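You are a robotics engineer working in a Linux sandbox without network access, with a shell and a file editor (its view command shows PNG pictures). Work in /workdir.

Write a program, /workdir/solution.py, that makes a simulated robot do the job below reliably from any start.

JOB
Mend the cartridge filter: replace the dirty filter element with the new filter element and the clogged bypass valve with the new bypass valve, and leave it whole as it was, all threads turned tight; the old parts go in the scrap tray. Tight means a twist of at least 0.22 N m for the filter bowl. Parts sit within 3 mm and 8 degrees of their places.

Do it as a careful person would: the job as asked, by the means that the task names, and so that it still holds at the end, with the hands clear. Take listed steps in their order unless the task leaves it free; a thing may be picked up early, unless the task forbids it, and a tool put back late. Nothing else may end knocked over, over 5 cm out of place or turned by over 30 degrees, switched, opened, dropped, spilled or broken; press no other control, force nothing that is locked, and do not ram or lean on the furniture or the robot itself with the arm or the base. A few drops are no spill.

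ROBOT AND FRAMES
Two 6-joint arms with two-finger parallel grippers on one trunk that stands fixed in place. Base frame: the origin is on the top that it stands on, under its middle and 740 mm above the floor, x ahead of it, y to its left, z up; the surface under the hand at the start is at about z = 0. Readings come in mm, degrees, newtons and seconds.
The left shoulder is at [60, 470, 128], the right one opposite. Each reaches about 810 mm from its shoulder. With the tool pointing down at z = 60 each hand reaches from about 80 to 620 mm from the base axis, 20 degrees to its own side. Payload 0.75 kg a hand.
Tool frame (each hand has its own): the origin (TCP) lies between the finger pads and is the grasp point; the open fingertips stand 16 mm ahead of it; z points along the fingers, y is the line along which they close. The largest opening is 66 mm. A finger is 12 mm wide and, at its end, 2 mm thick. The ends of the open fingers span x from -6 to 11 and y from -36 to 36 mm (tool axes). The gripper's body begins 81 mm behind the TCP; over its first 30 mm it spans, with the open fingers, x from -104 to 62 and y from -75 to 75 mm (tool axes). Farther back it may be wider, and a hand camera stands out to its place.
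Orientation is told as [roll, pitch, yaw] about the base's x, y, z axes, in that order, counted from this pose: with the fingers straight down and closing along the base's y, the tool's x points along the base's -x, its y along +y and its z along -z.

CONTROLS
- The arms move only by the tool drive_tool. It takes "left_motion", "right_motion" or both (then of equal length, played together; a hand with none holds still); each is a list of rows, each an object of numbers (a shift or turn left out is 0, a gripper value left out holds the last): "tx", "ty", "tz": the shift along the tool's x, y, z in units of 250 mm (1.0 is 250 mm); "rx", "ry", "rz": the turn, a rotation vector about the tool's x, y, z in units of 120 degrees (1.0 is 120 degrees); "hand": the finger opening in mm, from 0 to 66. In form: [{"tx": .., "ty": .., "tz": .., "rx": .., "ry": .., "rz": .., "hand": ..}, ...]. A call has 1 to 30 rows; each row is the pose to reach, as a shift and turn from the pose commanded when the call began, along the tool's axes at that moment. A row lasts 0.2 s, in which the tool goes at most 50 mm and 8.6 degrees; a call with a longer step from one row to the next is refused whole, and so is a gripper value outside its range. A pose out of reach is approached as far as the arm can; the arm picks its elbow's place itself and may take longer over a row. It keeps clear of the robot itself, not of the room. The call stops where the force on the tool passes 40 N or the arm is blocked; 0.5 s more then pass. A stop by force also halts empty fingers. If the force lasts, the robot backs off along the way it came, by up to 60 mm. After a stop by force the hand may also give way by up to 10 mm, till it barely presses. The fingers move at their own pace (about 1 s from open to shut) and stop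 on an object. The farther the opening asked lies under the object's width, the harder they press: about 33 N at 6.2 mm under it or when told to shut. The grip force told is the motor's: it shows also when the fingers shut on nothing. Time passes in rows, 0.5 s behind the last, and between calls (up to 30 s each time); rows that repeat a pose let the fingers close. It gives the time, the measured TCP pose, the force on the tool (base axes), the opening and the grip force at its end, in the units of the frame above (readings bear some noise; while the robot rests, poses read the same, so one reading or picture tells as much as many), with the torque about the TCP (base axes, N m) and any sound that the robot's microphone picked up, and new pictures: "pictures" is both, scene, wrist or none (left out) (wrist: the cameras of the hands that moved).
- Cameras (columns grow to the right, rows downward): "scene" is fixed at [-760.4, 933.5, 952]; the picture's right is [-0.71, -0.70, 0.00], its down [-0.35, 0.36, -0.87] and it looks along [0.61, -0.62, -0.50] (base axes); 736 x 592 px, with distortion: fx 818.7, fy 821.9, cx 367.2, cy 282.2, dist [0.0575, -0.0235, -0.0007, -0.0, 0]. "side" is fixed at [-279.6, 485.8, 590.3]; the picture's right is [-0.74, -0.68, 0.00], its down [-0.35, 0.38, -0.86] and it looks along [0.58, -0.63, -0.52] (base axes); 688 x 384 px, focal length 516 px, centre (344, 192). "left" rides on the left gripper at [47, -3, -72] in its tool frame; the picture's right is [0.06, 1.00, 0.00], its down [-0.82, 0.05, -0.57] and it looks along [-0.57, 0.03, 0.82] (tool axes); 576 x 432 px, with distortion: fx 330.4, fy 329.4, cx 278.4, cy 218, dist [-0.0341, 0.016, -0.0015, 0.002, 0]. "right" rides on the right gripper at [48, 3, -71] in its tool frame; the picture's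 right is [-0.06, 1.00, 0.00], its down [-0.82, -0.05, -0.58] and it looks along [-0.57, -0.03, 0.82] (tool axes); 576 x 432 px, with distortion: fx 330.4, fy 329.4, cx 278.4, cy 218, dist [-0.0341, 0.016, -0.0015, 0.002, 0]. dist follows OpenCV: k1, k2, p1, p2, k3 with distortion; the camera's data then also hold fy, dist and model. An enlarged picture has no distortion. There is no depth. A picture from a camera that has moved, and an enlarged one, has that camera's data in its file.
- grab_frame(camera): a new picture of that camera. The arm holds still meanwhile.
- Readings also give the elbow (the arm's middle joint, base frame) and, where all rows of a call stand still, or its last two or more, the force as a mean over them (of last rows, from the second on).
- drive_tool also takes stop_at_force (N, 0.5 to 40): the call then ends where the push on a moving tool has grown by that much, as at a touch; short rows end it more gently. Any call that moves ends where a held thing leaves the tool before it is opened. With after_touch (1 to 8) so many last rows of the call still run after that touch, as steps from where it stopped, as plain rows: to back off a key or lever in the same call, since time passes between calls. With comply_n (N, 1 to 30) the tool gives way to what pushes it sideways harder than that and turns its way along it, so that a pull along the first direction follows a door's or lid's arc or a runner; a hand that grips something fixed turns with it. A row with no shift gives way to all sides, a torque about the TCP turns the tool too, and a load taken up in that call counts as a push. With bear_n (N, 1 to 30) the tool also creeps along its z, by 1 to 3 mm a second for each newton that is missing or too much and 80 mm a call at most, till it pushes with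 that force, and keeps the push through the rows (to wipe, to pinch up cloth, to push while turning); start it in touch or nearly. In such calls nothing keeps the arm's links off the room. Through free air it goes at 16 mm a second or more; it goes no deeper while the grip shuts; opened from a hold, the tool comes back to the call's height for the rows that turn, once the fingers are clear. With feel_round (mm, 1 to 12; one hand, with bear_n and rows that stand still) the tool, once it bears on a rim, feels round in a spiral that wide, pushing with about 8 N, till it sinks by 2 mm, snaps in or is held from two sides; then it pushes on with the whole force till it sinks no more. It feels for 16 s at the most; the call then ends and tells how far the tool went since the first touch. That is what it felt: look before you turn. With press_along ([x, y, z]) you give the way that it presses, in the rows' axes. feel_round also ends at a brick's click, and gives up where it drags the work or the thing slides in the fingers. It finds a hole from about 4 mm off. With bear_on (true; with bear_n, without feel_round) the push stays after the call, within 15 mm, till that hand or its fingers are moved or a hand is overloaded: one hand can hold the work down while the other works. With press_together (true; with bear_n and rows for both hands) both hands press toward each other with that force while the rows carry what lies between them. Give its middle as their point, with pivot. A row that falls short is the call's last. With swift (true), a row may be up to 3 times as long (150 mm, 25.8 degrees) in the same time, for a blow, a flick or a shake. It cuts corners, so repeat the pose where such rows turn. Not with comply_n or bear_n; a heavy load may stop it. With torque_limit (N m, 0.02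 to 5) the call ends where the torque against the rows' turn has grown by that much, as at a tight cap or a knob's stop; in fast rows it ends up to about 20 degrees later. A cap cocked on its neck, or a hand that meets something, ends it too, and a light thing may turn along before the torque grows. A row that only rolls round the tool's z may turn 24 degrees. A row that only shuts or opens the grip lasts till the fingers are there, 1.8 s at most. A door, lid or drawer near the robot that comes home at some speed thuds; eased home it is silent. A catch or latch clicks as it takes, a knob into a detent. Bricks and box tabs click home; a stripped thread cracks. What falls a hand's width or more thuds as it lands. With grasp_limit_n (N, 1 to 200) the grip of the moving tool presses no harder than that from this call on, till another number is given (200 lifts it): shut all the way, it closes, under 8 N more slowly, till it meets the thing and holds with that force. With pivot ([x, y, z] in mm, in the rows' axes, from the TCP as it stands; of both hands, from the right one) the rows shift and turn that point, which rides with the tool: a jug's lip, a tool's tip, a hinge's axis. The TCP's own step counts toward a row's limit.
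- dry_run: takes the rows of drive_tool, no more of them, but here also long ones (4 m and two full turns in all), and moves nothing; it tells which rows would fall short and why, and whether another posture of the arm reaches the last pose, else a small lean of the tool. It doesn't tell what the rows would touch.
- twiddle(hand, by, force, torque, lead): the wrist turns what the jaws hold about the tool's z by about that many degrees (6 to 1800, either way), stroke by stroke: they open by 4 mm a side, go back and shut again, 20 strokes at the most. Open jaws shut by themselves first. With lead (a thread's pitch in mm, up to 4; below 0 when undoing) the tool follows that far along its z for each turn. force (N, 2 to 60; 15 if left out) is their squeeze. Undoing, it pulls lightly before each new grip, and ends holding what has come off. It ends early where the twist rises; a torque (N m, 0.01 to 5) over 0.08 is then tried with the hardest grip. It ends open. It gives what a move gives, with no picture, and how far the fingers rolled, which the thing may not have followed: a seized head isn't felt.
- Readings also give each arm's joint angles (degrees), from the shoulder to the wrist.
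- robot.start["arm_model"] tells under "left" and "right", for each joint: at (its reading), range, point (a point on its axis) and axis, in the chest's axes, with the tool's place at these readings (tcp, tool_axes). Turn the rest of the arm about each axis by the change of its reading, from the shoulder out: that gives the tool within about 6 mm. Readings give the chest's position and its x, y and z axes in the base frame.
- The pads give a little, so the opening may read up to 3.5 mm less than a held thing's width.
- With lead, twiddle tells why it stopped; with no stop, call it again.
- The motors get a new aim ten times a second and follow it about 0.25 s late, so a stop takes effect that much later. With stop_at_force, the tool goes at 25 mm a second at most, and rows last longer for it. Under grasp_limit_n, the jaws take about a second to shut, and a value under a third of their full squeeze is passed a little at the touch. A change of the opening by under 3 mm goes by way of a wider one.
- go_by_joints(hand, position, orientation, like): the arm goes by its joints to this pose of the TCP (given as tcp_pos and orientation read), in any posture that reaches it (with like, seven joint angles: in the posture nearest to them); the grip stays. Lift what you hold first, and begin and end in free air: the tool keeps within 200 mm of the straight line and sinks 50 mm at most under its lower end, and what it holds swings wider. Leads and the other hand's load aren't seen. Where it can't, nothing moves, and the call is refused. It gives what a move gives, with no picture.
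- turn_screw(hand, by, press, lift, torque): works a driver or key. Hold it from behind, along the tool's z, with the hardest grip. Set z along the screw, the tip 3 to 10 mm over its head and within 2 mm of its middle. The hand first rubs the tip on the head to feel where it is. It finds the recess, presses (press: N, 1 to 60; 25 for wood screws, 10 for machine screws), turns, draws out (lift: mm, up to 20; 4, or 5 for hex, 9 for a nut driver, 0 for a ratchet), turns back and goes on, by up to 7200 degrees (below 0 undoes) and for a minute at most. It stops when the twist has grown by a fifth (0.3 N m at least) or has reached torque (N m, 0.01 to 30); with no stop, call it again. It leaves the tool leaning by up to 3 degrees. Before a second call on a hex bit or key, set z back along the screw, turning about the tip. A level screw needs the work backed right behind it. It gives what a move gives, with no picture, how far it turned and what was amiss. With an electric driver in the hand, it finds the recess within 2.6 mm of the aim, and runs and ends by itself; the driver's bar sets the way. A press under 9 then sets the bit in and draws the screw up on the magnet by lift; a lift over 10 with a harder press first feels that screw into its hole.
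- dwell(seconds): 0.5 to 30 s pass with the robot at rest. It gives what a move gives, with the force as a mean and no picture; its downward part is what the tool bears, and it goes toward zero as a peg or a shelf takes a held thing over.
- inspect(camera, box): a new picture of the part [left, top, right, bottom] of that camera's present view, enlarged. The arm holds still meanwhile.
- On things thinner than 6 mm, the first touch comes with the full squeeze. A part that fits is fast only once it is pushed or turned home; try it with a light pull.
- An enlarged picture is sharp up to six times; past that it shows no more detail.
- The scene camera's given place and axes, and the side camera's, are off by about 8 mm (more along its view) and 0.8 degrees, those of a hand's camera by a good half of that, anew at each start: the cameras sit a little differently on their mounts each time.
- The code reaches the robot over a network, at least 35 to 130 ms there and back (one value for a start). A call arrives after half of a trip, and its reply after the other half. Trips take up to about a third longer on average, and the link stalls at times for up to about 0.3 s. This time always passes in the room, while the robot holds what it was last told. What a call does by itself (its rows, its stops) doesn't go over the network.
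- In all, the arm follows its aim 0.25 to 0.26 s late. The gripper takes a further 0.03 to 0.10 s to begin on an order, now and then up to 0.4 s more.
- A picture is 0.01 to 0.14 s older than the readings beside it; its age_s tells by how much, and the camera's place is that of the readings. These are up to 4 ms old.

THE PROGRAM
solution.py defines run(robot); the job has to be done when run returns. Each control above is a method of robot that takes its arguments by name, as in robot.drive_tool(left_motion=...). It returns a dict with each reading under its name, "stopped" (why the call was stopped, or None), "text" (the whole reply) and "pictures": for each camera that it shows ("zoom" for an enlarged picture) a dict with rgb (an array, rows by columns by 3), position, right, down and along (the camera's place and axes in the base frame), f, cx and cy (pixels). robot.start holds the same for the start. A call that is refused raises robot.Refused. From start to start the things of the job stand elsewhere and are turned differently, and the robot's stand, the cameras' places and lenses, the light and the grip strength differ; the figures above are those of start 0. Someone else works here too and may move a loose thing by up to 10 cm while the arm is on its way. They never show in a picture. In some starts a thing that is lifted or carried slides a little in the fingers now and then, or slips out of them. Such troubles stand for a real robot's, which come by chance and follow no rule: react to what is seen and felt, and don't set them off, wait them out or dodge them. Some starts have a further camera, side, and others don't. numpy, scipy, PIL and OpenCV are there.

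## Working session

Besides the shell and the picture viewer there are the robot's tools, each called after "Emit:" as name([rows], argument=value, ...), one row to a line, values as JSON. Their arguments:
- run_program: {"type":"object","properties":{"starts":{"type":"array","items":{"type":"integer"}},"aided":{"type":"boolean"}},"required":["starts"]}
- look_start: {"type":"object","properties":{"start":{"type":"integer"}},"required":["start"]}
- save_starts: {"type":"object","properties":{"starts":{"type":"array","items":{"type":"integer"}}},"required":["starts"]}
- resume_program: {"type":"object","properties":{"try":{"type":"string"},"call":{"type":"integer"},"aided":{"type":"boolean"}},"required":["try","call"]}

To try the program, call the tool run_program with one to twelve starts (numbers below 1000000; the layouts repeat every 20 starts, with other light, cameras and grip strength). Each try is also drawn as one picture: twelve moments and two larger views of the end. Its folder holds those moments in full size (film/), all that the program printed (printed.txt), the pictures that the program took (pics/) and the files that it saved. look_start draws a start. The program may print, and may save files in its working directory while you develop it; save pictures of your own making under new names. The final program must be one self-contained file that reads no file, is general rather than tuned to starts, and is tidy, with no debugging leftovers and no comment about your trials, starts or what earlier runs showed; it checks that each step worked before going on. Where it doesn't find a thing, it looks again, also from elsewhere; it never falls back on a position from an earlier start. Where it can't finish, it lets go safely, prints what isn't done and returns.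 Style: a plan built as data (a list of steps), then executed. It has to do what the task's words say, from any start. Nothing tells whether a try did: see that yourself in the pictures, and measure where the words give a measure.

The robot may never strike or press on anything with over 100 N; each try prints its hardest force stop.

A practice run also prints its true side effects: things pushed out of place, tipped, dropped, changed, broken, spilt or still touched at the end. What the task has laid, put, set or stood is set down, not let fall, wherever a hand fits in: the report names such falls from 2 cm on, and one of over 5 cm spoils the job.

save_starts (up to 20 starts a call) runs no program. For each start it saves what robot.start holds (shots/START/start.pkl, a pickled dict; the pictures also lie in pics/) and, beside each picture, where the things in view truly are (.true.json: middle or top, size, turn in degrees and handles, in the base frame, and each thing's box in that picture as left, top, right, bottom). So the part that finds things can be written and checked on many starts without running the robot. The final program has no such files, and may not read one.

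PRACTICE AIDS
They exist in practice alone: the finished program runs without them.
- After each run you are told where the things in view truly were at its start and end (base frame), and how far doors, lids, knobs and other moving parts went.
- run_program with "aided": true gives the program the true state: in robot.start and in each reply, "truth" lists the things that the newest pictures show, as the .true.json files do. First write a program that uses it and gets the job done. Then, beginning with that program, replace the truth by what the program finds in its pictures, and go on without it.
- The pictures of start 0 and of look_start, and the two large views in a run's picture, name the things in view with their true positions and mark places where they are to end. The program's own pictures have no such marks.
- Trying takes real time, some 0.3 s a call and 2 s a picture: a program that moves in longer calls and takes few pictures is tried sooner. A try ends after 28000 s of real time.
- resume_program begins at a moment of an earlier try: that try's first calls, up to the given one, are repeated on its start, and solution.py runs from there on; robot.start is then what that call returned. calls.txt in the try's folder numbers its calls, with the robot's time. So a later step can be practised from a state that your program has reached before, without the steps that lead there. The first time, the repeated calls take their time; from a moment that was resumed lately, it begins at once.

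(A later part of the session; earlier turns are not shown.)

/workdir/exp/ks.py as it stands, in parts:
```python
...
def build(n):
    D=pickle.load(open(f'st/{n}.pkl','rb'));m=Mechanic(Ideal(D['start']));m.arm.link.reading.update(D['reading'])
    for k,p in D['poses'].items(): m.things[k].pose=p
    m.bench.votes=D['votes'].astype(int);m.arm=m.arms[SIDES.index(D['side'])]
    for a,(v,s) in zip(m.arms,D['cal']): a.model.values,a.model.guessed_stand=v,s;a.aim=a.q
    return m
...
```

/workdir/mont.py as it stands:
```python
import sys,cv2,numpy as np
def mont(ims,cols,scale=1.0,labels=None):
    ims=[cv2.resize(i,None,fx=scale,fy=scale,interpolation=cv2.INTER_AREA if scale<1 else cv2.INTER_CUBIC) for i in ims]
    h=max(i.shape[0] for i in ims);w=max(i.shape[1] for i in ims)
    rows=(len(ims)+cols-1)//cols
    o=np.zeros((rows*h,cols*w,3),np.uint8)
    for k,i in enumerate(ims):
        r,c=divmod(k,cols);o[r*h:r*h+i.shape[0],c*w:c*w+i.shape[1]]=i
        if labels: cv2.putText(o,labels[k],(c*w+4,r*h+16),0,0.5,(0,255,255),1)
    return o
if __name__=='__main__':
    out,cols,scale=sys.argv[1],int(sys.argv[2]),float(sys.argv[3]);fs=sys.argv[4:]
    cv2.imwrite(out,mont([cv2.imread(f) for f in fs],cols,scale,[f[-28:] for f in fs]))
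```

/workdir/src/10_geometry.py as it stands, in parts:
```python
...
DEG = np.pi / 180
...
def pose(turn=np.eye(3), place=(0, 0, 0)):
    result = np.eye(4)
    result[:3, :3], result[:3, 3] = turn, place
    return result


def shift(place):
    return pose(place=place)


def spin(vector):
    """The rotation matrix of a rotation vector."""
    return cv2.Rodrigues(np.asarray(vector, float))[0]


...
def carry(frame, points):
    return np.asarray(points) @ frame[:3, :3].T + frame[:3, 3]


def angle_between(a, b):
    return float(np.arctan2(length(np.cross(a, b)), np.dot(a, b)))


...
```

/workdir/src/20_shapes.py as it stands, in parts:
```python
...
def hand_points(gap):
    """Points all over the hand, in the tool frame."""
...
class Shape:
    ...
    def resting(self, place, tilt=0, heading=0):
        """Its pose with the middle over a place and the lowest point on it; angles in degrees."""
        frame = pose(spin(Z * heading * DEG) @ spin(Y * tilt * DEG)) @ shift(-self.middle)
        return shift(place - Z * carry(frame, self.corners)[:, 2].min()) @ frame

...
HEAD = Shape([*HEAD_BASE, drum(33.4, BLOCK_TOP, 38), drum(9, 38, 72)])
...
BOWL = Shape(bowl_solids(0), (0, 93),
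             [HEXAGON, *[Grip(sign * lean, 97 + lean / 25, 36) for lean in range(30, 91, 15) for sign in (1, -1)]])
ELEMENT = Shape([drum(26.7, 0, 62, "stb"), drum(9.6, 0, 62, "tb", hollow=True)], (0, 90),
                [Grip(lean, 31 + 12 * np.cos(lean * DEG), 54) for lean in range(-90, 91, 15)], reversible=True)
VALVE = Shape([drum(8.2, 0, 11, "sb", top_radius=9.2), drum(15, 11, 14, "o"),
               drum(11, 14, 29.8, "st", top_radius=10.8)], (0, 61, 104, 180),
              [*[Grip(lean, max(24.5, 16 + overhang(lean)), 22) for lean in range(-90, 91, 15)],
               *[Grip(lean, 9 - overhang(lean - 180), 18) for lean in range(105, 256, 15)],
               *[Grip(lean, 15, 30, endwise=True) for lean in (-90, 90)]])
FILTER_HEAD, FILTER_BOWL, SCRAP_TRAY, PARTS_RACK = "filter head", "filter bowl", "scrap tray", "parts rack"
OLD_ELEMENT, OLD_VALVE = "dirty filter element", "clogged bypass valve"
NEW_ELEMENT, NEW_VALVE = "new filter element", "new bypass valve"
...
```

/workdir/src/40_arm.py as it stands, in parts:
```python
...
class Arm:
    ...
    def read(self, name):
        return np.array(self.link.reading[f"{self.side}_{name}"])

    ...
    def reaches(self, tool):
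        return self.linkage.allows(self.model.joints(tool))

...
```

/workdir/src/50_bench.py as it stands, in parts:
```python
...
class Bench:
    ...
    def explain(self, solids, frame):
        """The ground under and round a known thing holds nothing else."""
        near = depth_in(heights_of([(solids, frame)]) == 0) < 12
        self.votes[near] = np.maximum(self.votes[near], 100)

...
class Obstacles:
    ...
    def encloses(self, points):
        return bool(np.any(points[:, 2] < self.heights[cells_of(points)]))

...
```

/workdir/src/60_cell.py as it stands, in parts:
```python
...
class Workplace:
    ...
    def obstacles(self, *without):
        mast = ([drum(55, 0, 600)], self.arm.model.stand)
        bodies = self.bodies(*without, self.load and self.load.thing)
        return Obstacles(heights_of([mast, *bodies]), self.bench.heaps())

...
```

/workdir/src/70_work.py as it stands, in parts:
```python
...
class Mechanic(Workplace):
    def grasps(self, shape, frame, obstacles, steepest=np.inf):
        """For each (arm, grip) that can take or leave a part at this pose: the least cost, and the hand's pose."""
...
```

Emit:
run_program(starts=[81006,81008,81009,81010,81012,81013,81014,81017,81018,81019])

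```text
start 81006: the program ran to its end; ended at 955 s after 425 calls; force stops 0; side effects: none; picture: runs/046_start81006/film.png
truly, at the start (base frame, mm): new filter element middle [405.0, -47.0, 31.0], turned -68.0 degrees; new bypass valve middle [182.0, -70.0, 15.0], turned -134.0 degrees; filter bowl middle [315.0, -62.0, 78.0], turned -90.0 degrees; scrap tray top [325.0, 83.0, 4.0], turned -90.0 degrees; tall wing nut middle [254.0, 216.0, 62.0], turned -90.0 degrees; pushrod middle [326.0, 211.0, 39.0], turned -90.0 degrees; scrap tray middle [325.0, 83.0, 15.0], turned -90.0 degrees; pushrod middle [326.0, 251.0, 39.0], turned -90.0 degrees; oil filler cap middle [254.0, 271.0, 30.0], turned -90.0 degrees; tall wing nut middle [254.0, 326.0, 62.0], turned -90.0 degrees; pushrod middle [326.0, 291.0, 39.0], turned -90.0 degrees; long-shafted drive gear middle [322.0, -371.0, 39.0], turned -90.0 degrees; bronze bush middle [258.0, -371.0, 15.0], turned -90.0 degrees; pushrod middle [326.0, 331.0, 39.0], turned -90.0 degrees; black idler gear middle [322.0, -443.0, 31.0], turned -90.0 degrees; cartridge filter leaflet middle [603.0, -42.0, 133.0], turned -85.0 degrees
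truly, at the end (base frame, mm): new filter element middle [315.0, -62.0, 57.0], turned -43.0 degrees; new bypass valve middle [316.0, -62.0, 92.0], turned -162.0 degrees; filter bowl middle [315.0, -62.0, 78.0], turned 57.0 degrees; dirty filter element middle [366.0, 83.0, 35.0], turned -74.0 degrees; clogged bypass valve middle [276.0, 92.0, 19.0], turned -81.0 degrees; scrap tray top [325.0, 83.0, 4.0], turned -90.0 degrees; tall wing nut middle [254.0, 326.0, 62.0], turned -90.0 degrees; black idler gear middle [322.0, -443.0, 31.0], turned -90.0 degrees; bronze bush middle [258.0, -443.0, 15.0], turned -90.0 degrees; long-shafted drive gear middle [322.0, -371.0, 39.0], turned -90.0 degrees; bronze bush middle [258.0, -371.0, 15.0], turned -90.0 degrees; pushrod middle [326.0, 331.0, 39.0], turned -90.0 degrees; blue breather middle [403.0, 495.0, 16.0], turned -90.0 degrees; pushrod middle [326.0, 291.0, 39.0], turned -90.0 degrees; oil filler cap middle [254.0, 271.0, 30.0], turned -90.0 degrees; tall wing nut middle [254.0, 216.0, 62.0], turned -90.0 degrees

start 81008: the program ran to its end; ended at 993 s after 455 calls; force stops 0; side effects: none; picture: runs/046_start81008/film.png
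truly, at the start (base frame, mm): new filter element middle [230.0, -79.0, 31.0], turned 77.0 degrees; new bypass valve middle [376.0, 4.0, 15.0], turned 118.0 degrees; filter bowl middle [265.0, 138.0, 78.0], turned -90.0 degrees; scrap tray top [275.0, 282.0, 4.0], turned -90.0 degrees; pushrod middle [276.0, 410.0, 39.0], turned -90.0 degrees; clear rocker cover middle [400.0, 517.0, 43.0], turned -90.0 degrees; pushrod middle [276.0, 450.0, 39.0], turned -90.0 degrees; pushrod middle [276.0, 490.0, 39.0], turned -90.0 degrees; tall wing nut middle [204.0, 415.0, 62.0], turned -90.0 degrees; pushrod middle [276.0, 530.0, 39.0], turned -90.0 degrees; cover screw middle [270.0, -560.0, 24.0], turned -90.0 degrees; tall wing nut middle [204.0, 525.0, 62.0], turned -90.0 degrees; knurled relief cap middle [390.0, -457.0, 19.0], turned -90.0 degrees; scrap tray middle [275.0, 282.0, 15.0], turned -90.0 degrees; oil filler cap middle [204.0, 471.0, 30.0], turned -90.0 degrees; cover screw middle [270.0, -598.0, 24.0], turned -90.0 degrees
truly, at the end (base frame, mm): new filter element middle [265.0, 137.0, 57.0], turned 58.0 degrees; new bypass valve middle [265.0, 137.0, 92.0], turned 125.0 degrees; filter bowl middle [265.0, 138.0, 78.0], turned 59.0 degrees; dirty filter element middle [239.0, 282.0, 35.0], turned -18.0 degrees; clogged bypass valve middle [325.0, 290.0, 19.0], turned -72.0 degrees; scrap tray top [275.0, 282.0, 4.0], turned -90.0 degrees; tall wing nut middle [204.0, 415.0, 62.0], turned -90.0 degrees; tall wing nut middle [204.0, 525.0, 62.0], turned -90.0 degrees; pushrod middle [276.0, 450.0, 39.0], turned -90.0 degrees; pushrod middle [276.0, 490.0, 39.0], turned -90.0 degrees; pushrod middle [276.0, 410.0, 39.0], turned -90.0 degrees; pushrod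 middle [276.0, 530.0, 39.0], turned -90.0 degrees; oil filler cap middle [204.0, 471.0, 30.0], turned -90.0 degrees; cover screw middle [270.0, -560.0, 24.0], turned -90.0 degrees; dowel pin middle [210.0, -560.0, 25.0], turned -90.0 degrees; knurled relief cap middle [390.0, -457.0, 19.0], turned -90.0 degrees

start 81009: the program ran to its end; ended at 928 s after 424 calls; force stops 0; side effects: none; picture: runs/046_start81009/film.png
truly, at the start (base frame, mm): new filter element middle [181.0, -136.0, 31.0], turned -108.0 degrees; new bypass valve middle [412.0, -87.0, 15.0], turned 3.0 degrees; filter bowl middle [315.0, 38.0, 78.0], turned -90.0 degrees; scrap tray top [325.0, 183.0, 4.0], turned -90.0 degrees; tall wing nut middle [254.0, 316.0, 62.0], turned -90.0 degrees; scrap tray middle [325.0, 183.0, 15.0], turned -90.0 degrees; pushrod middle [326.0, 311.0, 39.0], turned -90.0 degrees; long-shafted drive gear middle [322.0, -271.0, 39.0], turned -90.0 degrees; bronze bush middle [258.0, -271.0, 15.0], turned -90.0 degrees; pushrod middle [326.0, 351.0, 39.0], turned -90.0 degrees; oil filler cap middle [254.0, 371.0, 30.0], turned -90.0 degrees; cartridge filter leaflet middle [567.0, 67.0, 133.0], turned -97.0 degrees; black idler gear middle [322.0, -343.0, 31.0], turned -90.0 degrees; pushrod middle [326.0, 391.0, 39.0], turned -90.0 degrees; tall wing nut middle [254.0, 426.0, 62.0], turned -90.0 degrees; gear housing middle [440.0, -302.0, 9.0], turned -90.0 degrees
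truly, at the end (base frame, mm): new filter element middle [315.0, 38.0, 57.0], turned -106.0 degrees; new bypass valve middle [315.0, 38.0, 92.0], turned 51.0 degrees; filter bowl middle [315.0, 38.0, 78.0], turned 39.0 degrees; dirty filter element middle [288.0, 178.0, 35.0], turned -79.0 degrees; clogged bypass valve middle [374.0, 193.0, 19.0], turned -30.0 degrees; scrap tray top [325.0, 183.0, 4.0], turned -90.0 degrees; tall wing nut middle [254.0, 426.0, 62.0], turned -90.0 degrees; tall wing nut middle [254.0, 316.0, 62.0], turned -90.0 degrees; pushrod middle [326.0, 431.0, 39.0], turned -90.0 degrees; pushrod middle [326.0, 391.0, 39.0], turned -90.0 degrees; oil filler cap middle [254.0, 371.0, 30.0], turned -90.0 degrees; pushrod middle [326.0, 351.0, 39.0], turned -90.0 degrees; bronze bush middle [258.0, -343.0, 15.0], turned -90.0 degrees; black idler gear middle [322.0, -343.0, 31.0], turned -90.0 degrees; pushrod middle [326.0, 311.0, 39.0], turned -90.0 degrees; clear rocker cover middle [450.0, 418.0, 43.0], turned -90.0 degrees

start 81010: the program ran to its end; ended at 983 s after 434 calls; force stops 0; side effects: none; picture: runs/046_start81010/film.png
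truly, at the start (base frame, mm): new filter element middle [269.0, -216.0, 31.0], turned -11.0 degrees; new bypass valve middle [174.0, -108.0, 15.0], turned -49.0 degrees; filter bowl middle [315.0, -12.0, 78.0], turned -90.0 degrees; scrap tray top [325.0, 133.0, 4.0], turned -90.0 degrees; scrap tray middle [325.0, 133.0, 15.0], turned -90.0 degrees; tall wing nut middle [254.0, 266.0, 62.0], turned -90.0 degrees; long-shafted drive gear middle [322.0, -321.0, 39.0], turned -90.0 degrees; bronze bush middle [258.0, -321.0, 15.0], turned -90.0 degrees; pushrod middle [326.0, 261.0, 39.0], turned -90.0 degrees; black idler gear middle [322.0, -393.0, 31.0], turned -90.0 degrees; pushrod middle [326.0, 301.0, 39.0], turned -90.0 degrees; bronze bush middle [258.0, -393.0, 15.0], turned -90.0 degrees; gear housing middle [440.0, -352.0, 9.0], turned -90.0 degrees; oil filler cap middle [254.0, 321.0, 30.0], turned -90.0 degrees; cartridge filter leaflet middle [589.0, -76.0, 133.0], turned -88.0 degrees; pushrod middle [326.0, 341.0, 39.0], turned -90.0 degrees
truly, at the end (base frame, mm): new filter element middle [315.0, -12.0, 57.0], turned -6.0 degrees; new bypass valve middle [315.0, -12.0, 92.0], turned -81.0 degrees; filter bowl middle [315.0, -12.0, 78.0], turned -19.0 degrees; dirty filter element middle [287.0, 130.0, 35.0], turned -93.0 degrees; clogged bypass valve middle [375.0, 141.0, 19.0], turned 42.0 degrees; scrap tray top [325.0, 133.0, 4.0], turned -90.0 degrees; tall wing nut middle [254.0, 376.0, 62.0], turned -90.0 degrees; black idler gear middle [322.0, -393.0, 31.0], turned -90.0 degrees; bronze bush middle [258.0, -393.0, 15.0], turned -90.0 degrees; pushrod middle [326.0, 341.0, 39.0], turned -90.0 degrees; tall wing nut middle [254.0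, 266.0, 62.0], turned -90.0 degrees; oil filler cap middle [254.0, 321.0, 30.0], turned -90.0 degrees; long-shafted drive gear middle [322.0, -321.0, 39.0], turned -90.0 degrees; pushrod middle [326.0, 301.0, 39.0], turned -90.0 degrees; bronze bush middle [258.0, -321.0, 15.0], turned -90.0 degrees; pushrod middle [326.0, 261.0, 39.0], turned -90.0 degrees

start 81012: the program ran to its end; ended at 941 s after 421 calls; force stops 0; side effects: none; picture: runs/046_start81012/film.png
truly, at the start (base frame, mm): new filter element middle [204.0, -133.0, 31.0], turned -1.0 degrees; new bypass valve middle [450.0, -123.0, 15.0], turned 64.0 degrees; filter bowl middle [315.0, 38.0, 78.0], turned -90.0 degrees; scrap tray top [325.0, 182.0, 4.0], turned -90.0 degrees; scrap tray middle [325.0, 182.0, 15.0], turned -90.0 degrees; long-shafted drive gear middle [322.0, -271.0, 39.0], turned -90.0 degrees; tall wing nut middle [254.0, 315.0, 62.0], turned -90.0 degrees; pushrod middle [326.0, 310.0, 39.0], turned -90.0 degrees; bronze bush middle [258.0, -271.0, 15.0], turned -90.0 degrees; pushrod middle [326.0, 350.0, 39.0], turned -90.0 degrees; black idler gear middle [322.0, -343.0, 31.0], turned -90.0 degrees; gear housing middle [440.0, -302.0, 9.0], turned -90.0 degrees; cartridge filter leaflet middle [596.0, 22.0, 133.0], turned -91.0 degrees; bronze bush middle [258.0, -343.0, 15.0], turned -90.0 degrees; oil filler cap middle [254.0, 371.0, 30.0], turned -90.0 degrees; pushrod middle [326.0, 390.0, 39.0], turned -90.0 degrees
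truly, at the end (base frame, mm): new filter element middle [315.0, 38.0, 57.0], turned -27.0 degrees; new bypass valve middle [315.0, 38.0, 92.0], turned 118.0 degrees; filter bowl middle [315.0, 38.0, 78.0], turned 61.0 degrees; dirty filter element middle [287.0, 177.0, 35.0], turned -119.0 degrees; clogged bypass valve middle [371.0, 192.0, 19.0], turned -40.0 degrees; scrap tray top [325.0, 182.0, 4.0], turned -90.0 degrees; tall wing nut middle [254.0, 425.0, 62.0], turned -90.0 degrees; tall wing nut middle [254.0, 315.0, 62.0], turned -90.0 degrees; pushrod middle [326.0, 430.0, 39.0], turned -90.0 degrees; pushrod middle [326.0, 390.0, 39.0], turned -90.0 degrees; oil filler cap middle [254.0, 371.0, 30.0], turned -90.0 degrees; pushrod middle [326.0, 350.0, 39.0], turned -90.0 degrees; black idler gear middle [322.0, -343.0, 31.0], turned -90.0 degrees; bronze bush middle [258.0, -343.0, 15.0], turned -90.0 degrees; pushrod middle [326.0, 310.0, 39.0], turned -90.0 degrees; long-shafted drive gear middle [322.0, -271.0, 39.0], turned -90.0 degrees

start 81013: the program ran to its end; ended at 951 s after 426 calls; force stops 0; side effects: none; picture: runs/046_start81013/film.png
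truly, at the start (base frame, mm): new filter element middle [240.0, -71.0, 47.0], turned -100.0 degrees; new bypass valve middle [202.0, -155.0, 15.0], turned -119.0 degrees; filter bowl middle [265.0, 38.0, 78.0], turned -90.0 degrees; scrap tray top [275.0, 182.0, 4.0], turned -90.0 degrees; scrap tray middle [275.0, 182.0, 15.0], turned -90.0 degrees; long-shafted drive gear middle [272.0, -271.0, 39.0], turned -90.0 degrees; tall wing nut middle [204.0, 315.0, 62.0], turned -90.0 degrees; pushrod middle [276.0, 310.0, 39.0], turned -90.0 degrees; bronze bush middle [208.0, -271.0, 15.0], turned -90.0 degrees; pushrod middle [276.0, 350.0, 39.0], turned -90.0 degrees; gear housing middle [390.0, -302.0, 9.0], turned -90.0 degrees; black idler gear middle [272.0, -343.0, 31.0], turned -90.0 degrees; pushrod middle [276.0, 390.0, 39.0], turned -90.0 degrees; cartridge filter leaflet middle [577.0, 5.0, 133.0], turned -90.0 degrees; bronze bush middle [208.0, -343.0, 15.0], turned -90.0 degrees; oil filler cap middle [204.0, 371.0, 30.0], turned -90.0 degrees
truly, at the end (base frame, mm): new filter element middle [265.0, 38.0, 57.0], turned -107.0 degrees; new bypass valve middle [265.0, 38.0, 92.0], turned 12.0 degrees; filter bowl middle [265.0, 38.0, 78.0], turned 56.0 degrees; dirty filter element middle [238.0, 180.0, 35.0], turned -79.0 degrees; clogged bypass valve middle [323.0, 191.0, 19.0], turned -60.0 degrees; scrap tray top [275.0, 182.0, 4.0], turned -90.0 degrees; tall wing nut middle [204.0, 425.0, 62.0], turned -90.0 degrees; pushrod middle [276.0, 430.0, 39.0], turned -90.0 degrees; pushrod middle [276.0, 390.0, 39.0], turned -90.0 degrees; tall wing nut middle [204.0, 315.0, 62.0], turned -90.0 degrees; pushrod middle [276.0, 350.0, 39.0], turned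 -90.0 degrees; oil filler cap middle [204.0, 371.0, 30.0], turned -90.0 degrees; black idler gear middle [272.0, -343.0, 31.0], turned -90.0 degrees; pushrod middle [276.0, 310.0, 39.0], turned -90.0 degrees; clear rocker cover middle [400.0, 417.0, 43.0], turned -90.0 degrees; bronze bush middle [208.0, -343.0, 15.0], turned -90.0 degrees

start 81014: the program ran to its end; ended at 971 s after 435 calls; force stops 0; side effects: none; picture: runs/046_start81014/film.png
truly, at the start (base frame, mm): new filter element middle [421.0, -40.0, 31.0], turned -155.0 degrees; new bypass valve middle [157.0, -119.0, 15.0], turned 73.0 degrees; filter bowl middle [315.0, 38.0, 78.0], turned -90.0 degrees; scrap tray top [325.0, 183.0, 4.0], turned -90.0 degrees; tall wing nut middle [254.0, 316.0, 62.0], turned -90.0 degrees; scrap tray middle [325.0, 183.0, 15.0], turned -90.0 degrees; pushrod middle [326.0, 311.0, 39.0], turned -90.0 degrees; long-shafted drive gear middle [322.0, -271.0, 39.0], turned -90.0 degrees; pushrod middle [326.0, 351.0, 39.0], turned -90.0 degrees; bronze bush middle [258.0, -271.0, 15.0], turned -90.0 degrees; oil filler cap middle [254.0, 371.0, 30.0], turned -90.0 degrees; pushrod middle [326.0, 391.0, 39.0], turned -90.0 degrees; black idler gear middle [322.0, -343.0, 31.0], turned -90.0 degrees; tall wing nut middle [254.0, 426.0, 62.0], turned -90.0 degrees; gear housing middle [440.0, -302.0, 9.0], turned -90.0 degrees; bronze bush middle [258.0, -343.0, 15.0], turned -90.0 degrees
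truly, at the end (base frame, mm): new filter element middle [315.0, 37.0, 57.0], turned -135.0 degrees; new bypass valve middle [315.0, 37.0, 92.0], turned 57.0 degrees; filter bowl middle [315.0, 38.0, 78.0], turned 46.0 degrees; dirty filter element middle [290.0, 177.0, 35.0], turned -85.0 degrees; clogged bypass valve middle [375.0, 192.0, 19.0], turned -37.0 degrees; scrap tray top [325.0, 183.0, 4.0], turned -90.0 degrees; tall wing nut middle [254.0, 426.0, 62.0], turned -90.0 degrees; tall wing nut middle [254.0, 316.0, 62.0], turned -90.0 degrees; pushrod middle [326.0, 431.0, 39.0], turned -90.0 degrees; pushrod middle [326.0, 391.0, 39.0], turned -90.0 degrees; oil filler cap middle [254.0, 371.0, 30.0], turned -90.0 degrees; pushrod middle [326.0, 351.0, 39.0], turned -90.0 degrees; pushrod middle [326.0, 311.0, 39.0], turned -90.0 degrees; black idler gear middle [322.0, -343.0, 31.0], turned -90.0 degrees; bronze bush middle [258.0, -343.0, 15.0], turned -90.0 degrees; clear rocker cover middle [450.0, 418.0, 43.0], turned -90.0 degrees

start 81017: the program ran to its end; ended at 997 s after 350 calls; force stops 0; side effects: none; picture: runs/046_start81017/film.png
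truly, at the start (base frame, mm): new filter element middle [271.0, -243.0, 31.0], turned 13.0 degrees; new bypass valve middle [152.0, -112.0, 15.0], turned -50.0 degrees; filter bowl middle [315.0, -12.0, 78.0], turned -90.0 degrees; scrap tray top [325.0, 132.0, 4.0], turned -90.0 degrees; scrap tray middle [325.0, 132.0, 15.0], turned -90.0 degrees; tall wing nut middle [254.0, 265.0, 62.0], turned -90.0 degrees; long-shafted drive gear middle [322.0, -321.0, 39.0], turned -90.0 degrees; pushrod middle [326.0, 260.0, 39.0], turned -90.0 degrees; bronze bush middle [258.0, -321.0, 15.0], turned -90.0 degrees; pushrod middle [326.0, 300.0, 39.0], turned -90.0 degrees; black idler gear middle [322.0, -393.0, 31.0], turned -90.0 degrees; oil filler cap middle [254.0, 321.0, 30.0], turned -90.0 degrees; bronze bush middle [258.0, -393.0, 15.0], turned -90.0 degrees; gear housing middle [440.0, -352.0, 9.0], turned -90.0 degrees; pushrod middle [326.0, 340.0, 39.0], turned -90.0 degrees; tall wing nut middle [254.0, 375.0, 62.0], turned -90.0 degrees
truly, at the end (base frame, mm): new filter element middle [315.0, -12.0, 57.0], turned 31.0 degrees; new bypass valve middle [315.0, -12.0, 92.0], turned -106.0 degrees; filter bowl middle [410.0, 39.0, 36.0], turned 143.0 degrees; dirty filter element middle [288.0, 129.0, 35.0], turned -85.0 degrees; clogged bypass valve middle [376.0, 142.0, 19.0], turned -173.0 degrees; scrap tray top [325.0, 133.0, 4.0], turned -90.0 degrees; tall wing nut middle [254.0, 375.0, 62.0], turned -90.0 degrees; pushrod middle [326.0, 380.0, 39.0], turned -90.0 degrees; black idler gear middle [322.0, -393.0, 31.0], turned -90.0 degrees; bronze bush middle [258.0, -393.0, 15.0], turned -90.0 degrees; pushrod middle [326.0, 340.0, 39.0],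 turned -90.0 degrees; tall wing nut middle [254.0, 265.0, 62.0], turned -90.0 degrees; oil filler cap middle [254.0, 321.0, 30.0], turned -90.0 degrees; long-shafted drive gear middle [322.0, -321.0, 39.0], turned -90.0 degrees; pushrod middle [326.0, 300.0, 39.0], turned -90.0 degrees; bronze bush middle [258.0, -321.0, 15.0], turned -90.0 degrees
Stopped: no hand can take the filter bowl from where it is to where it has to go. Not done: put the filter bowl back; screw the filter bowl tight; see that the clogged bypass valve is still in the tray; see that the dirty filter element is still in the tray.

start 81018: the program ran to its end; ended at 1012 s after 457 calls; force stops 0; side effects: none; picture: runs/046_start81018/film.png
truly, at the start (base frame, mm): new filter element middle [211.0, -63.0, 31.0], turned -84.0 degrees; new bypass valve middle [403.0, -11.0, 15.0], turned -85.0 degrees; filter bowl middle [315.0, -62.0, 78.0], turned -90.0 degrees; scrap tray top [325.0, 82.0, 4.0], turned -90.0 degrees; tall wing nut middle [254.0, 215.0, 62.0], turned -90.0 degrees; scrap tray middle [325.0, 82.0, 15.0], turned -90.0 degrees; pushrod middle [326.0, 210.0, 39.0], turned -90.0 degrees; pushrod middle [326.0, 250.0, 39.0], turned -90.0 degrees; oil filler cap middle [254.0, 271.0, 30.0], turned -90.0 degrees; tall wing nut middle [254.0, 325.0, 62.0], turned -90.0 degrees; pushrod middle [326.0, 290.0, 39.0], turned -90.0 degrees; long-shafted drive gear middle [322.0, -371.0, 39.0], turned -90.0 degrees; bronze bush middle [258.0, -371.0, 15.0], turned -90.0 degrees; pushrod middle [326.0, 330.0, 39.0], turned -90.0 degrees; black idler gear middle [322.0, -443.0, 31.0], turned -90.0 degrees; cartridge filter leaflet middle [596.0, -20.0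, 133.0], turned -90.0 degrees
truly, at the end (base frame, mm): new filter element middle [315.0, -62.0, 57.0], turned -68.0 degrees; new bypass valve middle [315.0, -62.0, 92.0], turned -106.0 degrees; filter bowl middle [315.0, -62.0, 78.0], turned 58.0 degrees; dirty filter element middle [366.0, 82.0, 35.0], turned -86.0 degrees; clogged bypass valve middle [276.0, 98.0, 19.0], turned -72.0 degrees; scrap tray top [325.0, 82.0, 4.0], turned -90.0 degrees; tall wing nut middle [254.0, 325.0, 62.0], turned -90.0 degrees; black idler gear middle [322.0, -443.0, 31.0], turned -90.0 degrees; bronze bush middle [258.0, -443.0, 15.0], turned -90.0 degrees; long-shafted drive gear middle [322.0, -371.0, 39.0], turned -90.0 degrees; bronze bush middle [258.0, -371.0, 15.0], turned -90.0 degrees; pushrod middle [326.0, 330.0, 39.0], turned -90.0 degrees; pushrod middle [326.0, 290.0, 39.0], turned -90.0 degrees; oil filler cap middle [254.0, 271.0, 30.0], turned -90.0 degrees; tall wing nut middle [254.0, 215.0, 62.0], turned -90.0 degrees; blue breather middle [403.0, 494.0, 16.0], turned -90.0 degrees

start 81019: the program ran to its end; ended at 939 s after 414 calls; force stops 0; side effects: none; picture: runs/046_start81019/film.png
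truly, at the start (base frame, mm): new filter element middle [236.0, -174.0, 31.0], turned 102.0 degrees; new bypass valve middle [365.0, -188.0, 15.0], turned 35.0 degrees; filter bowl middle [315.0, 38.0, 78.0], turned -90.0 degrees; scrap tray top [325.0, 182.0, 4.0], turned -90.0 degrees; scrap tray middle [325.0, 182.0, 15.0], turned -90.0 degrees; long-shafted drive gear middle [322.0, -271.0, 39.0], turned -90.0 degrees; tall wing nut middle [254.0, 315.0, 62.0], turned -90.0 degrees; bronze bush middle [258.0, -271.0, 15.0], turned -90.0 degrees; pushrod middle [326.0, 310.0, 39.0], turned -90.0 degrees; black idler gear middle [322.0, -343.0, 31.0], turned -90.0 degrees; cartridge filter leaflet middle [567.0, 31.0, 133.0], turned -82.0 degrees; pushrod middle [326.0, 350.0, 39.0], turned -90.0 degrees; gear housing middle [440.0, -302.0, 9.0], turned -90.0 degrees; bronze bush middle [258.0, -343.0, 15.0], turned -90.0 degrees; oil filler cap middle [254.0, 371.0, 30.0], turned -90.0 degrees; pushrod middle [326.0, 390.0, 39.0], turned -90.0 degrees
truly, at the end (base frame, mm): new filter element middle [315.0, 38.0, 57.0], turned -167.0 degrees; new bypass valve middle [315.0, 37.0, 92.0], turned 162.0 degrees; filter bowl middle [315.0, 38.0, 78.0], turned 52.0 degrees; dirty filter element middle [368.0, 175.0, 35.0], turned -17.0 degrees; clogged bypass valve middle [279.0, 190.0, 19.0], turned -66.0 degrees; scrap tray top [325.0, 182.0, 4.0], turned -90.0 degrees; tall wing nut middle [254.0, 425.0, 62.0], turned -90.0 degrees; tall wing nut middle [254.0, 315.0, 62.0], turned -90.0 degrees; pushrod middle [326.0, 430.0, 39.0], turned -90.0 degrees; pushrod middle [326.0, 390.0, 39.0], turned -90.0 degrees; oil filler cap middle [254.0, 371.0, 30.0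], turned -90.0 degrees; pushrod middle [326.0, 350.0, 39.0], turned -90.0 degrees; black idler gear middle [322.0, -343.0, 31.0], turned -90.0 degrees; bronze bush middle [258.0, -343.0, 15.0], turned -90.0 degrees; pushrod middle [326.0, 310.0, 39.0], turned -90.0 degrees; long-shafted drive gear middle [322.0, -271.0, 39.0], turned -90.0 degrees
```

View /workdir/runs/045_start81011/film.png

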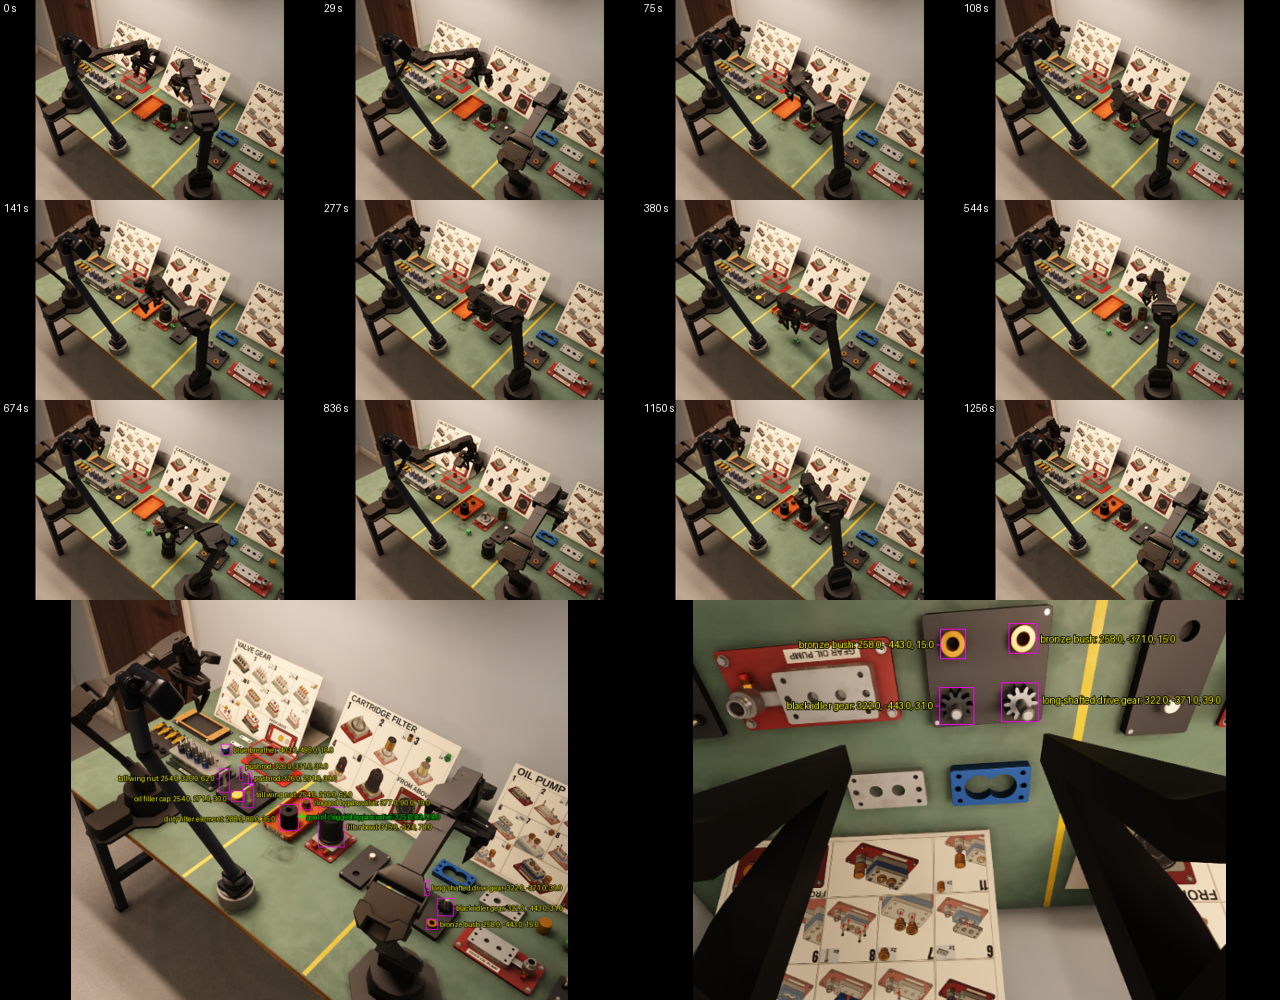

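View /workdir/runs/046_start81017/film.png

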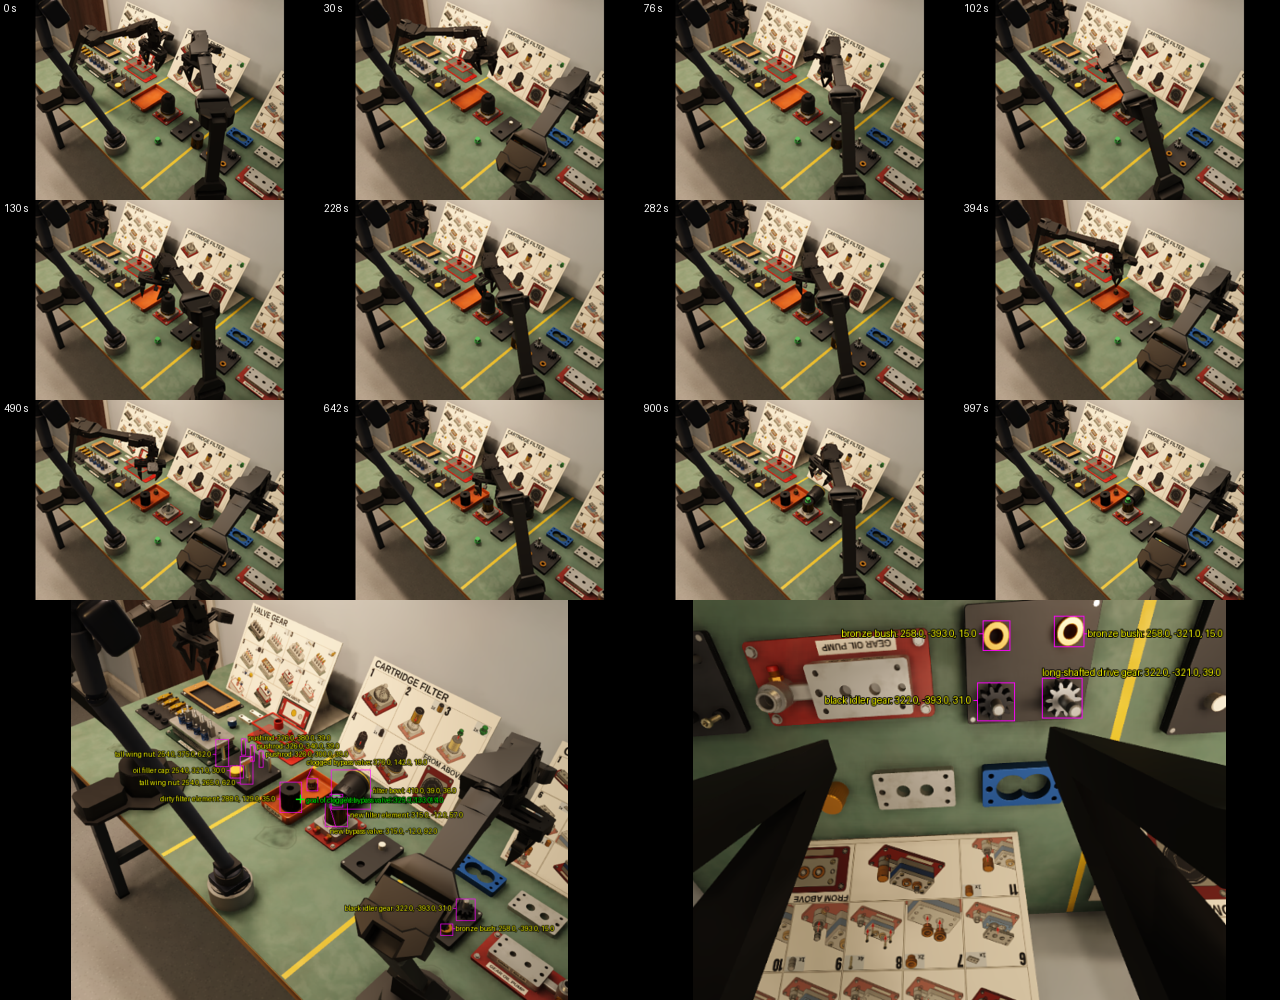

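```bash
cd /workdir; cp solution.py good_v7.py; ls runs/046_start81017 runs/046_start81017/film; ls runs/046_start81017/pics | tail -40 | tr '\n' ' '; sed -n 285,352p runs/046_start81017/calls.txt | cut -c1-150; cat exp/show.py
```

```text
runs/046_start81017:
calls.txt
film
film.png
pics
printed.txt
solution.py

runs/046_start81017/film:
00_0s.png
01_30s.png
02_76s.png
03_102s.png
04_130s.png
05_228s.png
06_282s.png
07_394s.png
08_490s.png
09_642s.png
10_900s.png
11_997s.png
353_right.json 353_right.png 355_right.json 355_right.png 358_right.json 358_right.png 361_right.json 361_right.png 363_right.json 363_right.png 367_right.json 367_right.png 369_right.json 369_right.png 372_right.json 372_right.png 374_right.json 374_right.png 376_right.json 376_right.png 379_right.json 379_right.png 381_right.json 381_right.png 383_right.json 383_right.png 385_right.json 385_right.png 387_right.json 387_right.png 389_right.json 389_right.png 392_right.json 392_right.png 394_right.json 394_right.png 396_right.json 396_right.png 398_right.json 398_right.png 285 727.0 s drive_tool
286 727.1 s grab_frame
287 733.4 s drive_tool
288 733.5 s grab_frame
289 736.1 s drive_tool
290 738.7 s drive_tool
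291 740.1 s drive_tool
292 741.5 s drive_tool
293 742.3 s drive_tool
294 743.5 s drive_tool
295 744.4 s drive_tool
296 745.3 s drive_tool
297 746.1 s drive_tool
298 746.9 s drive_tool
299 748.6 s drive_tool
300 749.4 s drive_tool
301 750.4 s drive_tool
302 751.4 s drive_tool
303 752.2 s drive_tool
304 753.4 s drive_tool
305 755.4 s drive_tool
306 757.7 s drive_tool
307 759.8 s drive_tool
308 759.9 s grab_frame
309 765.2 s drive_tool
310 765.3 s grab_frame
311 797.4 s drive_tool
312 797.5 s grab_frame
313 804.4 s drive_tool
314 805.4 s drive_tool
315 805.5 s grab_frame
316 838.6 s drive_tool
317 838.8 s grab_frame
318 845.6 s drive_tool
319 846.6 s drive_tool
320 846.7 s grab_frame
321 855.7 s drive_tool
322 855.8 s grab_frame
323 863.2 s drive_tool
324 864.1 s drive_tool
325 864.2 s grab_frame
326 877.5 s drive_tool
327 877.6 s grab_frame
328 884.2 s drive_tool
329 884.3 s grab_frame
330 900.1 s drive_tool
331 900.2 s grab_frame
332 906.4 s drive_tool
333 906.5 s grab_frame
334 922.7 s drive_tool
335 922.8 s grab_frame
336 927.6 s drive_tool
337 927.7 s grab_frame
338 939.4 s drive_tool
339 939.5 s grab_frame
340 944.2 s drive_tool
341 944.3 s grab_frame
342 956.7 s drive_tool
343 956.8 s grab_frame
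344 961.8 s drive_tool
345 961.9 s grab_frame
346 975.1 s drive_tool
347 975.2 s grab_frame
348 980.1 s drive_tool
349 980.2 s grab_frame
350 997.0 s drive_tool
import pickle,sys,cv2,numpy as np
sys.path.insert(0,'/workdir')
from mont import mont
L=pickle.load(open(sys.argv[1]+'/log.pkl','rb'));ims=[];lab=[]
for rng in sys.argv[2:]:
  a,b=map(int,rng.split('-'))
  for i in range(a,b+1):
    c,k,r=L[i]
    if c=='drive_tool':
        s='left' if 'left_motion' in k else 'right'
        print(i,r['time'],s,len(k[s+'_motion']),r[s+'_tcp_pos'],r[s+'_orientation'],r[s+'_wrist_force'],r[s+'_finger_gap'],r[s+'_grip_force'])
    for n,p in r['pictures'].items(): ims.append(cv2.resize(cv2.imdecode(p['rgb'],1),(576,432)));lab.append(f'{i} {n}')
cv2.imwrite('v/m.png',mont(ims,3,0.72,lab))
```

```bash
cd /workdir; python3 - <<'E'
import cv2
from mont import mont
n=[353,355,358,361,369,379,385,392,398]
cv2.imwrite('v/m.png',mont([cv2.imread(f'runs/046_start81017/pics/{i}_right.png') for i in n],3,0.72,[str(i) for i in n]))
E
ls runs/046_start81017/pics | grep png | tail -26 | head -8 | tr '\n' ' '; grep -h "left the tool" runs/*/dbg.txt | grep -v forced | grep TROUBLE | cut -c1-230 | tr -s ' ' | tail -30
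```

```text
312_right.png 322_right.png 325_right.png 327_right.png 330_right.png 332_right.png 353_right.png 355_right.png [235] TROUBLE stopped in row 10 (left hand): the held thing left the tool; the commanded pose is now the measured one ['run', 'attempt', 'bring', 'pick', 'draw_out', 'go']
[297] TROUBLE stopped in row 7 (left hand): the held thing left the tool; the commanded pose is now the measured one ['attempt', 'bring', 'insert', 'hover', 'travel', 'go']
[287] TROUBLE stopped in row 7 (right hand): the held thing left the tool; the commanded pose is now the measured one ['run', 'run', 'attempt', 'bring', 'draw_out', 'go']
[374] TROUBLE stopped in row 5 (right hand): the held thing left the tool; the commanded pose is now the measured one ['attempt', 'bring', 'insert', 'hover', 'travel', 'go']
[421] TROUBLE stopped in row 1 (right hand): the held thing left the tool; the commanded pose is now the measured one ['attempt', 'bring', 'insert', 'hover', 'travel', 'go']
[78] TROUBLE stopped in row 9 (right hand): the held thing left the tool; the commanded pose is now the measured one ['attempt', 'bring', 'set_down', 'hover', 'travel', 'go']
[128] TROUBLE stopped in row 4 (right hand): the held thing left the tool; the commanded pose is now the measured one ['attempt', 'bring', 'check_spot', 'look_at', 'travel', 'go']
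[156] TROUBLE stopped in row 9 (right hand): the held thing left the tool; the commanded pose is now the measured one ['run', 'run', 'attempt', 'bring', 'draw_out', 'go']
[221] TROUBLE stopped in row 10 (left hand): the held thing left the tool; the commanded pose is now the measured one ['run', 'run', 'attempt', 'bring', 'draw_out', 'go']
[210] TROUBLE stopped in row 10 (left hand): the held thing left the tool; the commanded pose is now the measured one ['run', 'run', 'attempt', 'bring', 'draw_out', 'go']
[80] TROUBLE stopped in row 9 (right hand): the held thing left the tool; the commanded pose is now the measured one ['attempt', 'bring', 'set_down', 'hover', 'travel', 'go']
[258] TROUBLE stopped in row 10 (right hand): the held thing left the tool; the commanded pose is now the measured one ['run', 'run', 'attempt', 'bring', 'draw_out', 'go']
[131] TROUBLE stopped in row 7 (left hand): the held thing left the tool; the commanded pose is now the measured one ['run', 'run', 'attempt', 'bring', 'draw_out', 'go']
[427] TROUBLE stopped in row 7 (left hand): the held thing left the tool; the commanded pose is now the measured one ['run', 'run', 'attempt', 'bring', 'draw_out', 'go']
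[450] TROUBLE stopped in row 7 (left hand): the held thing left the tool; the commanded pose is now the measured one ['run', 'run', 'attempt', 'bring', 'draw_out', 'go']
[342] TROUBLE stopped in row 10 (right hand): the held thing left the tool; the commanded pose is now the measured one ['run', 'run', 'attempt', 'bring', 'draw_out', 'go']
```

View /workdir/v/m.png

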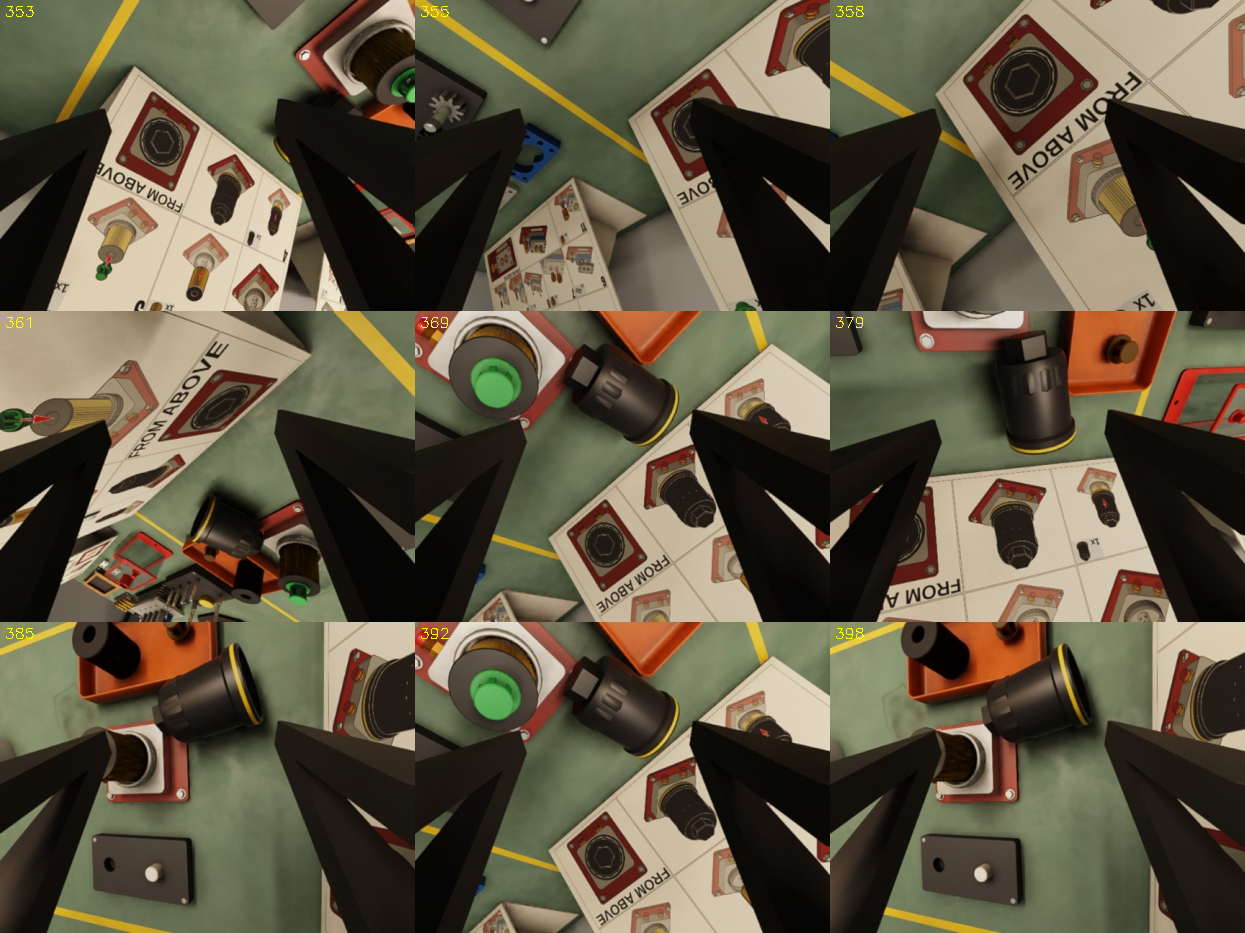

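```bash
cd /workdir; export OMP_NUM_THREADS=1; cat > exp/m2.py <<'E'
exec(open('exp/ks.py').read())
m=build(5017);T=m.things
T[FILTER_HEAD].shape=HEAD
T[NEW_ELEMENT].pose=shift(Z*26);T[NEW_VALVE].pose=shift(Z*77)
T[OLD_VALVE].pose=VALVE.resting(np.array([61,154,4.]));T[OLD_ELEMENT].pose=ELEMENT.resting(np.array([-27,141,4.]))
th=T[FILTER_BOWL]
for h in (185,190,195):
    th.pose=BOWL.resting(np.array([95,51,0.]),93,h);m.bench.explain(BOWL.solids,th.pose);ob=m.obstacles(th)
    g=m.grasps(BOWL,th.pose,ob);print(h,carry(th.pose,Z*97),[(a.side,gr.lean,round(c,1)) for (a,gr),(c,t) in g.items()])
    for grip in BOWL.grips:
      for turn in (0,15,-15,180,165,195):
        tool=th.pose@pose(spin(Z*turn*DEG))@grip.pose;pts=hand_points(grip.opening)
        sl=angle_between(tool[:3,2],-Z)/DEG
        if sl<20:
            room=np.min([ob.room(tool@shift(-b*Z),pts) for b in (0,25,55)],0)
            print('  ',grip.lean,turn,round(sl),[a.reaches(tool) for a in m.arms],ob.encloses(carry(tool,grip.closing)),room.min().round(1),(room<=0).sum(),pts[room.argmin()],carry(tool,pts[room.argmin()]))
E
python3 exp/m2.py
```

```text
185 [50. 47. 34.] []
   75 180 18 [True, True] False -10.7 41 [ 25. -49. -57.] [ 8. -6. 89.]
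   -75 0 18 [True, True] False -10.7 36 [-23.  49. -57.] [ 8. -6. 89.]
   90 180 3 [True, True] False -8.4 6 [ 25. -49. -34.] [25. -4. 75.]
   90 165 15 [True, True] True -11.7 20 [ 50. -16. -67.] [ -3.   7. 100.]
   90 195 15 [True, False] False -3.4 4 [ 25. -49. -34.] [23.  8. 86.]
   -90 0 3 [True, True] False -8.4 6 [-23.  49. -34.] [25. -4. 75.]
   -90 15 15 [True, False] False -3.4 5 [-23.  49. -34.] [23.  8. 86.]
   -90 -15 15 [True, True] True -8.4 11 [-23.  30. -34.] [25.  5. 66.]
190 [51. 43. 34.] []
   75 180 18 [True, True] False -10.7 36 [ 25. -30. -57.] [10.  6. 89.]
   -75 0 18 [True, True] False -10.7 30 [-23.  30. -57.] [10.  6. 89.]
   90 180 3 [True, True] False -3.4 3 [ 25. -30. -34.] [27.  9. 75.]
   90 165 15 [True, True] True -11.7 15 [ 50. -16. -67.] [  2.  -1. 100.]
   90 195 15 [True, False] False -3.4 3 [ 25. -49. -34.] [27.  2. 86.]
   -90 0 3 [True, True] False -3.4 2 [-23.  30. -34.] [27.  9. 75.]
   -90 15 15 [True, False] False -3.4 3 [-23.  49. -34.] [27.  2. 86.]
   -90 -15 15 [True, False] True -5.0 6 [-2. 28. 15.] [49. 17. 20.]
195 [52. 39. 34.] []
   75 180 18 [True, True] False -11.7 29 [ 37. -16. -67.] [-3.  8. 95.]
   -75 0 18 [True, True] False -9.1 21 [-20.  32. -41.] [23. -2. 75.]
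   90 180 3 [True, True] False -6.6 5 [ 50. -16. -67.] [  1.   9. 107.]
   90 165 15 [False, True] True -11.7 7 [ 50.   0. -67.] [  2.   6. 104.]
   90 195 15 [True, False] False -0.1 1 [ 21. -32. -41.] [31. 15. 89.]
   -90 0 3 [True, True] False -2.4 2 [-23.  30. -34.] [31.  3. 75.]
   -90 15 15 [True, False] False -0.1 2 [-20.  32. -41.] [30. 15. 89.]
   -90 -15 15 [False, False] True 0.0 0 [-2. 28. 15.] [53. 13. 20.]
```

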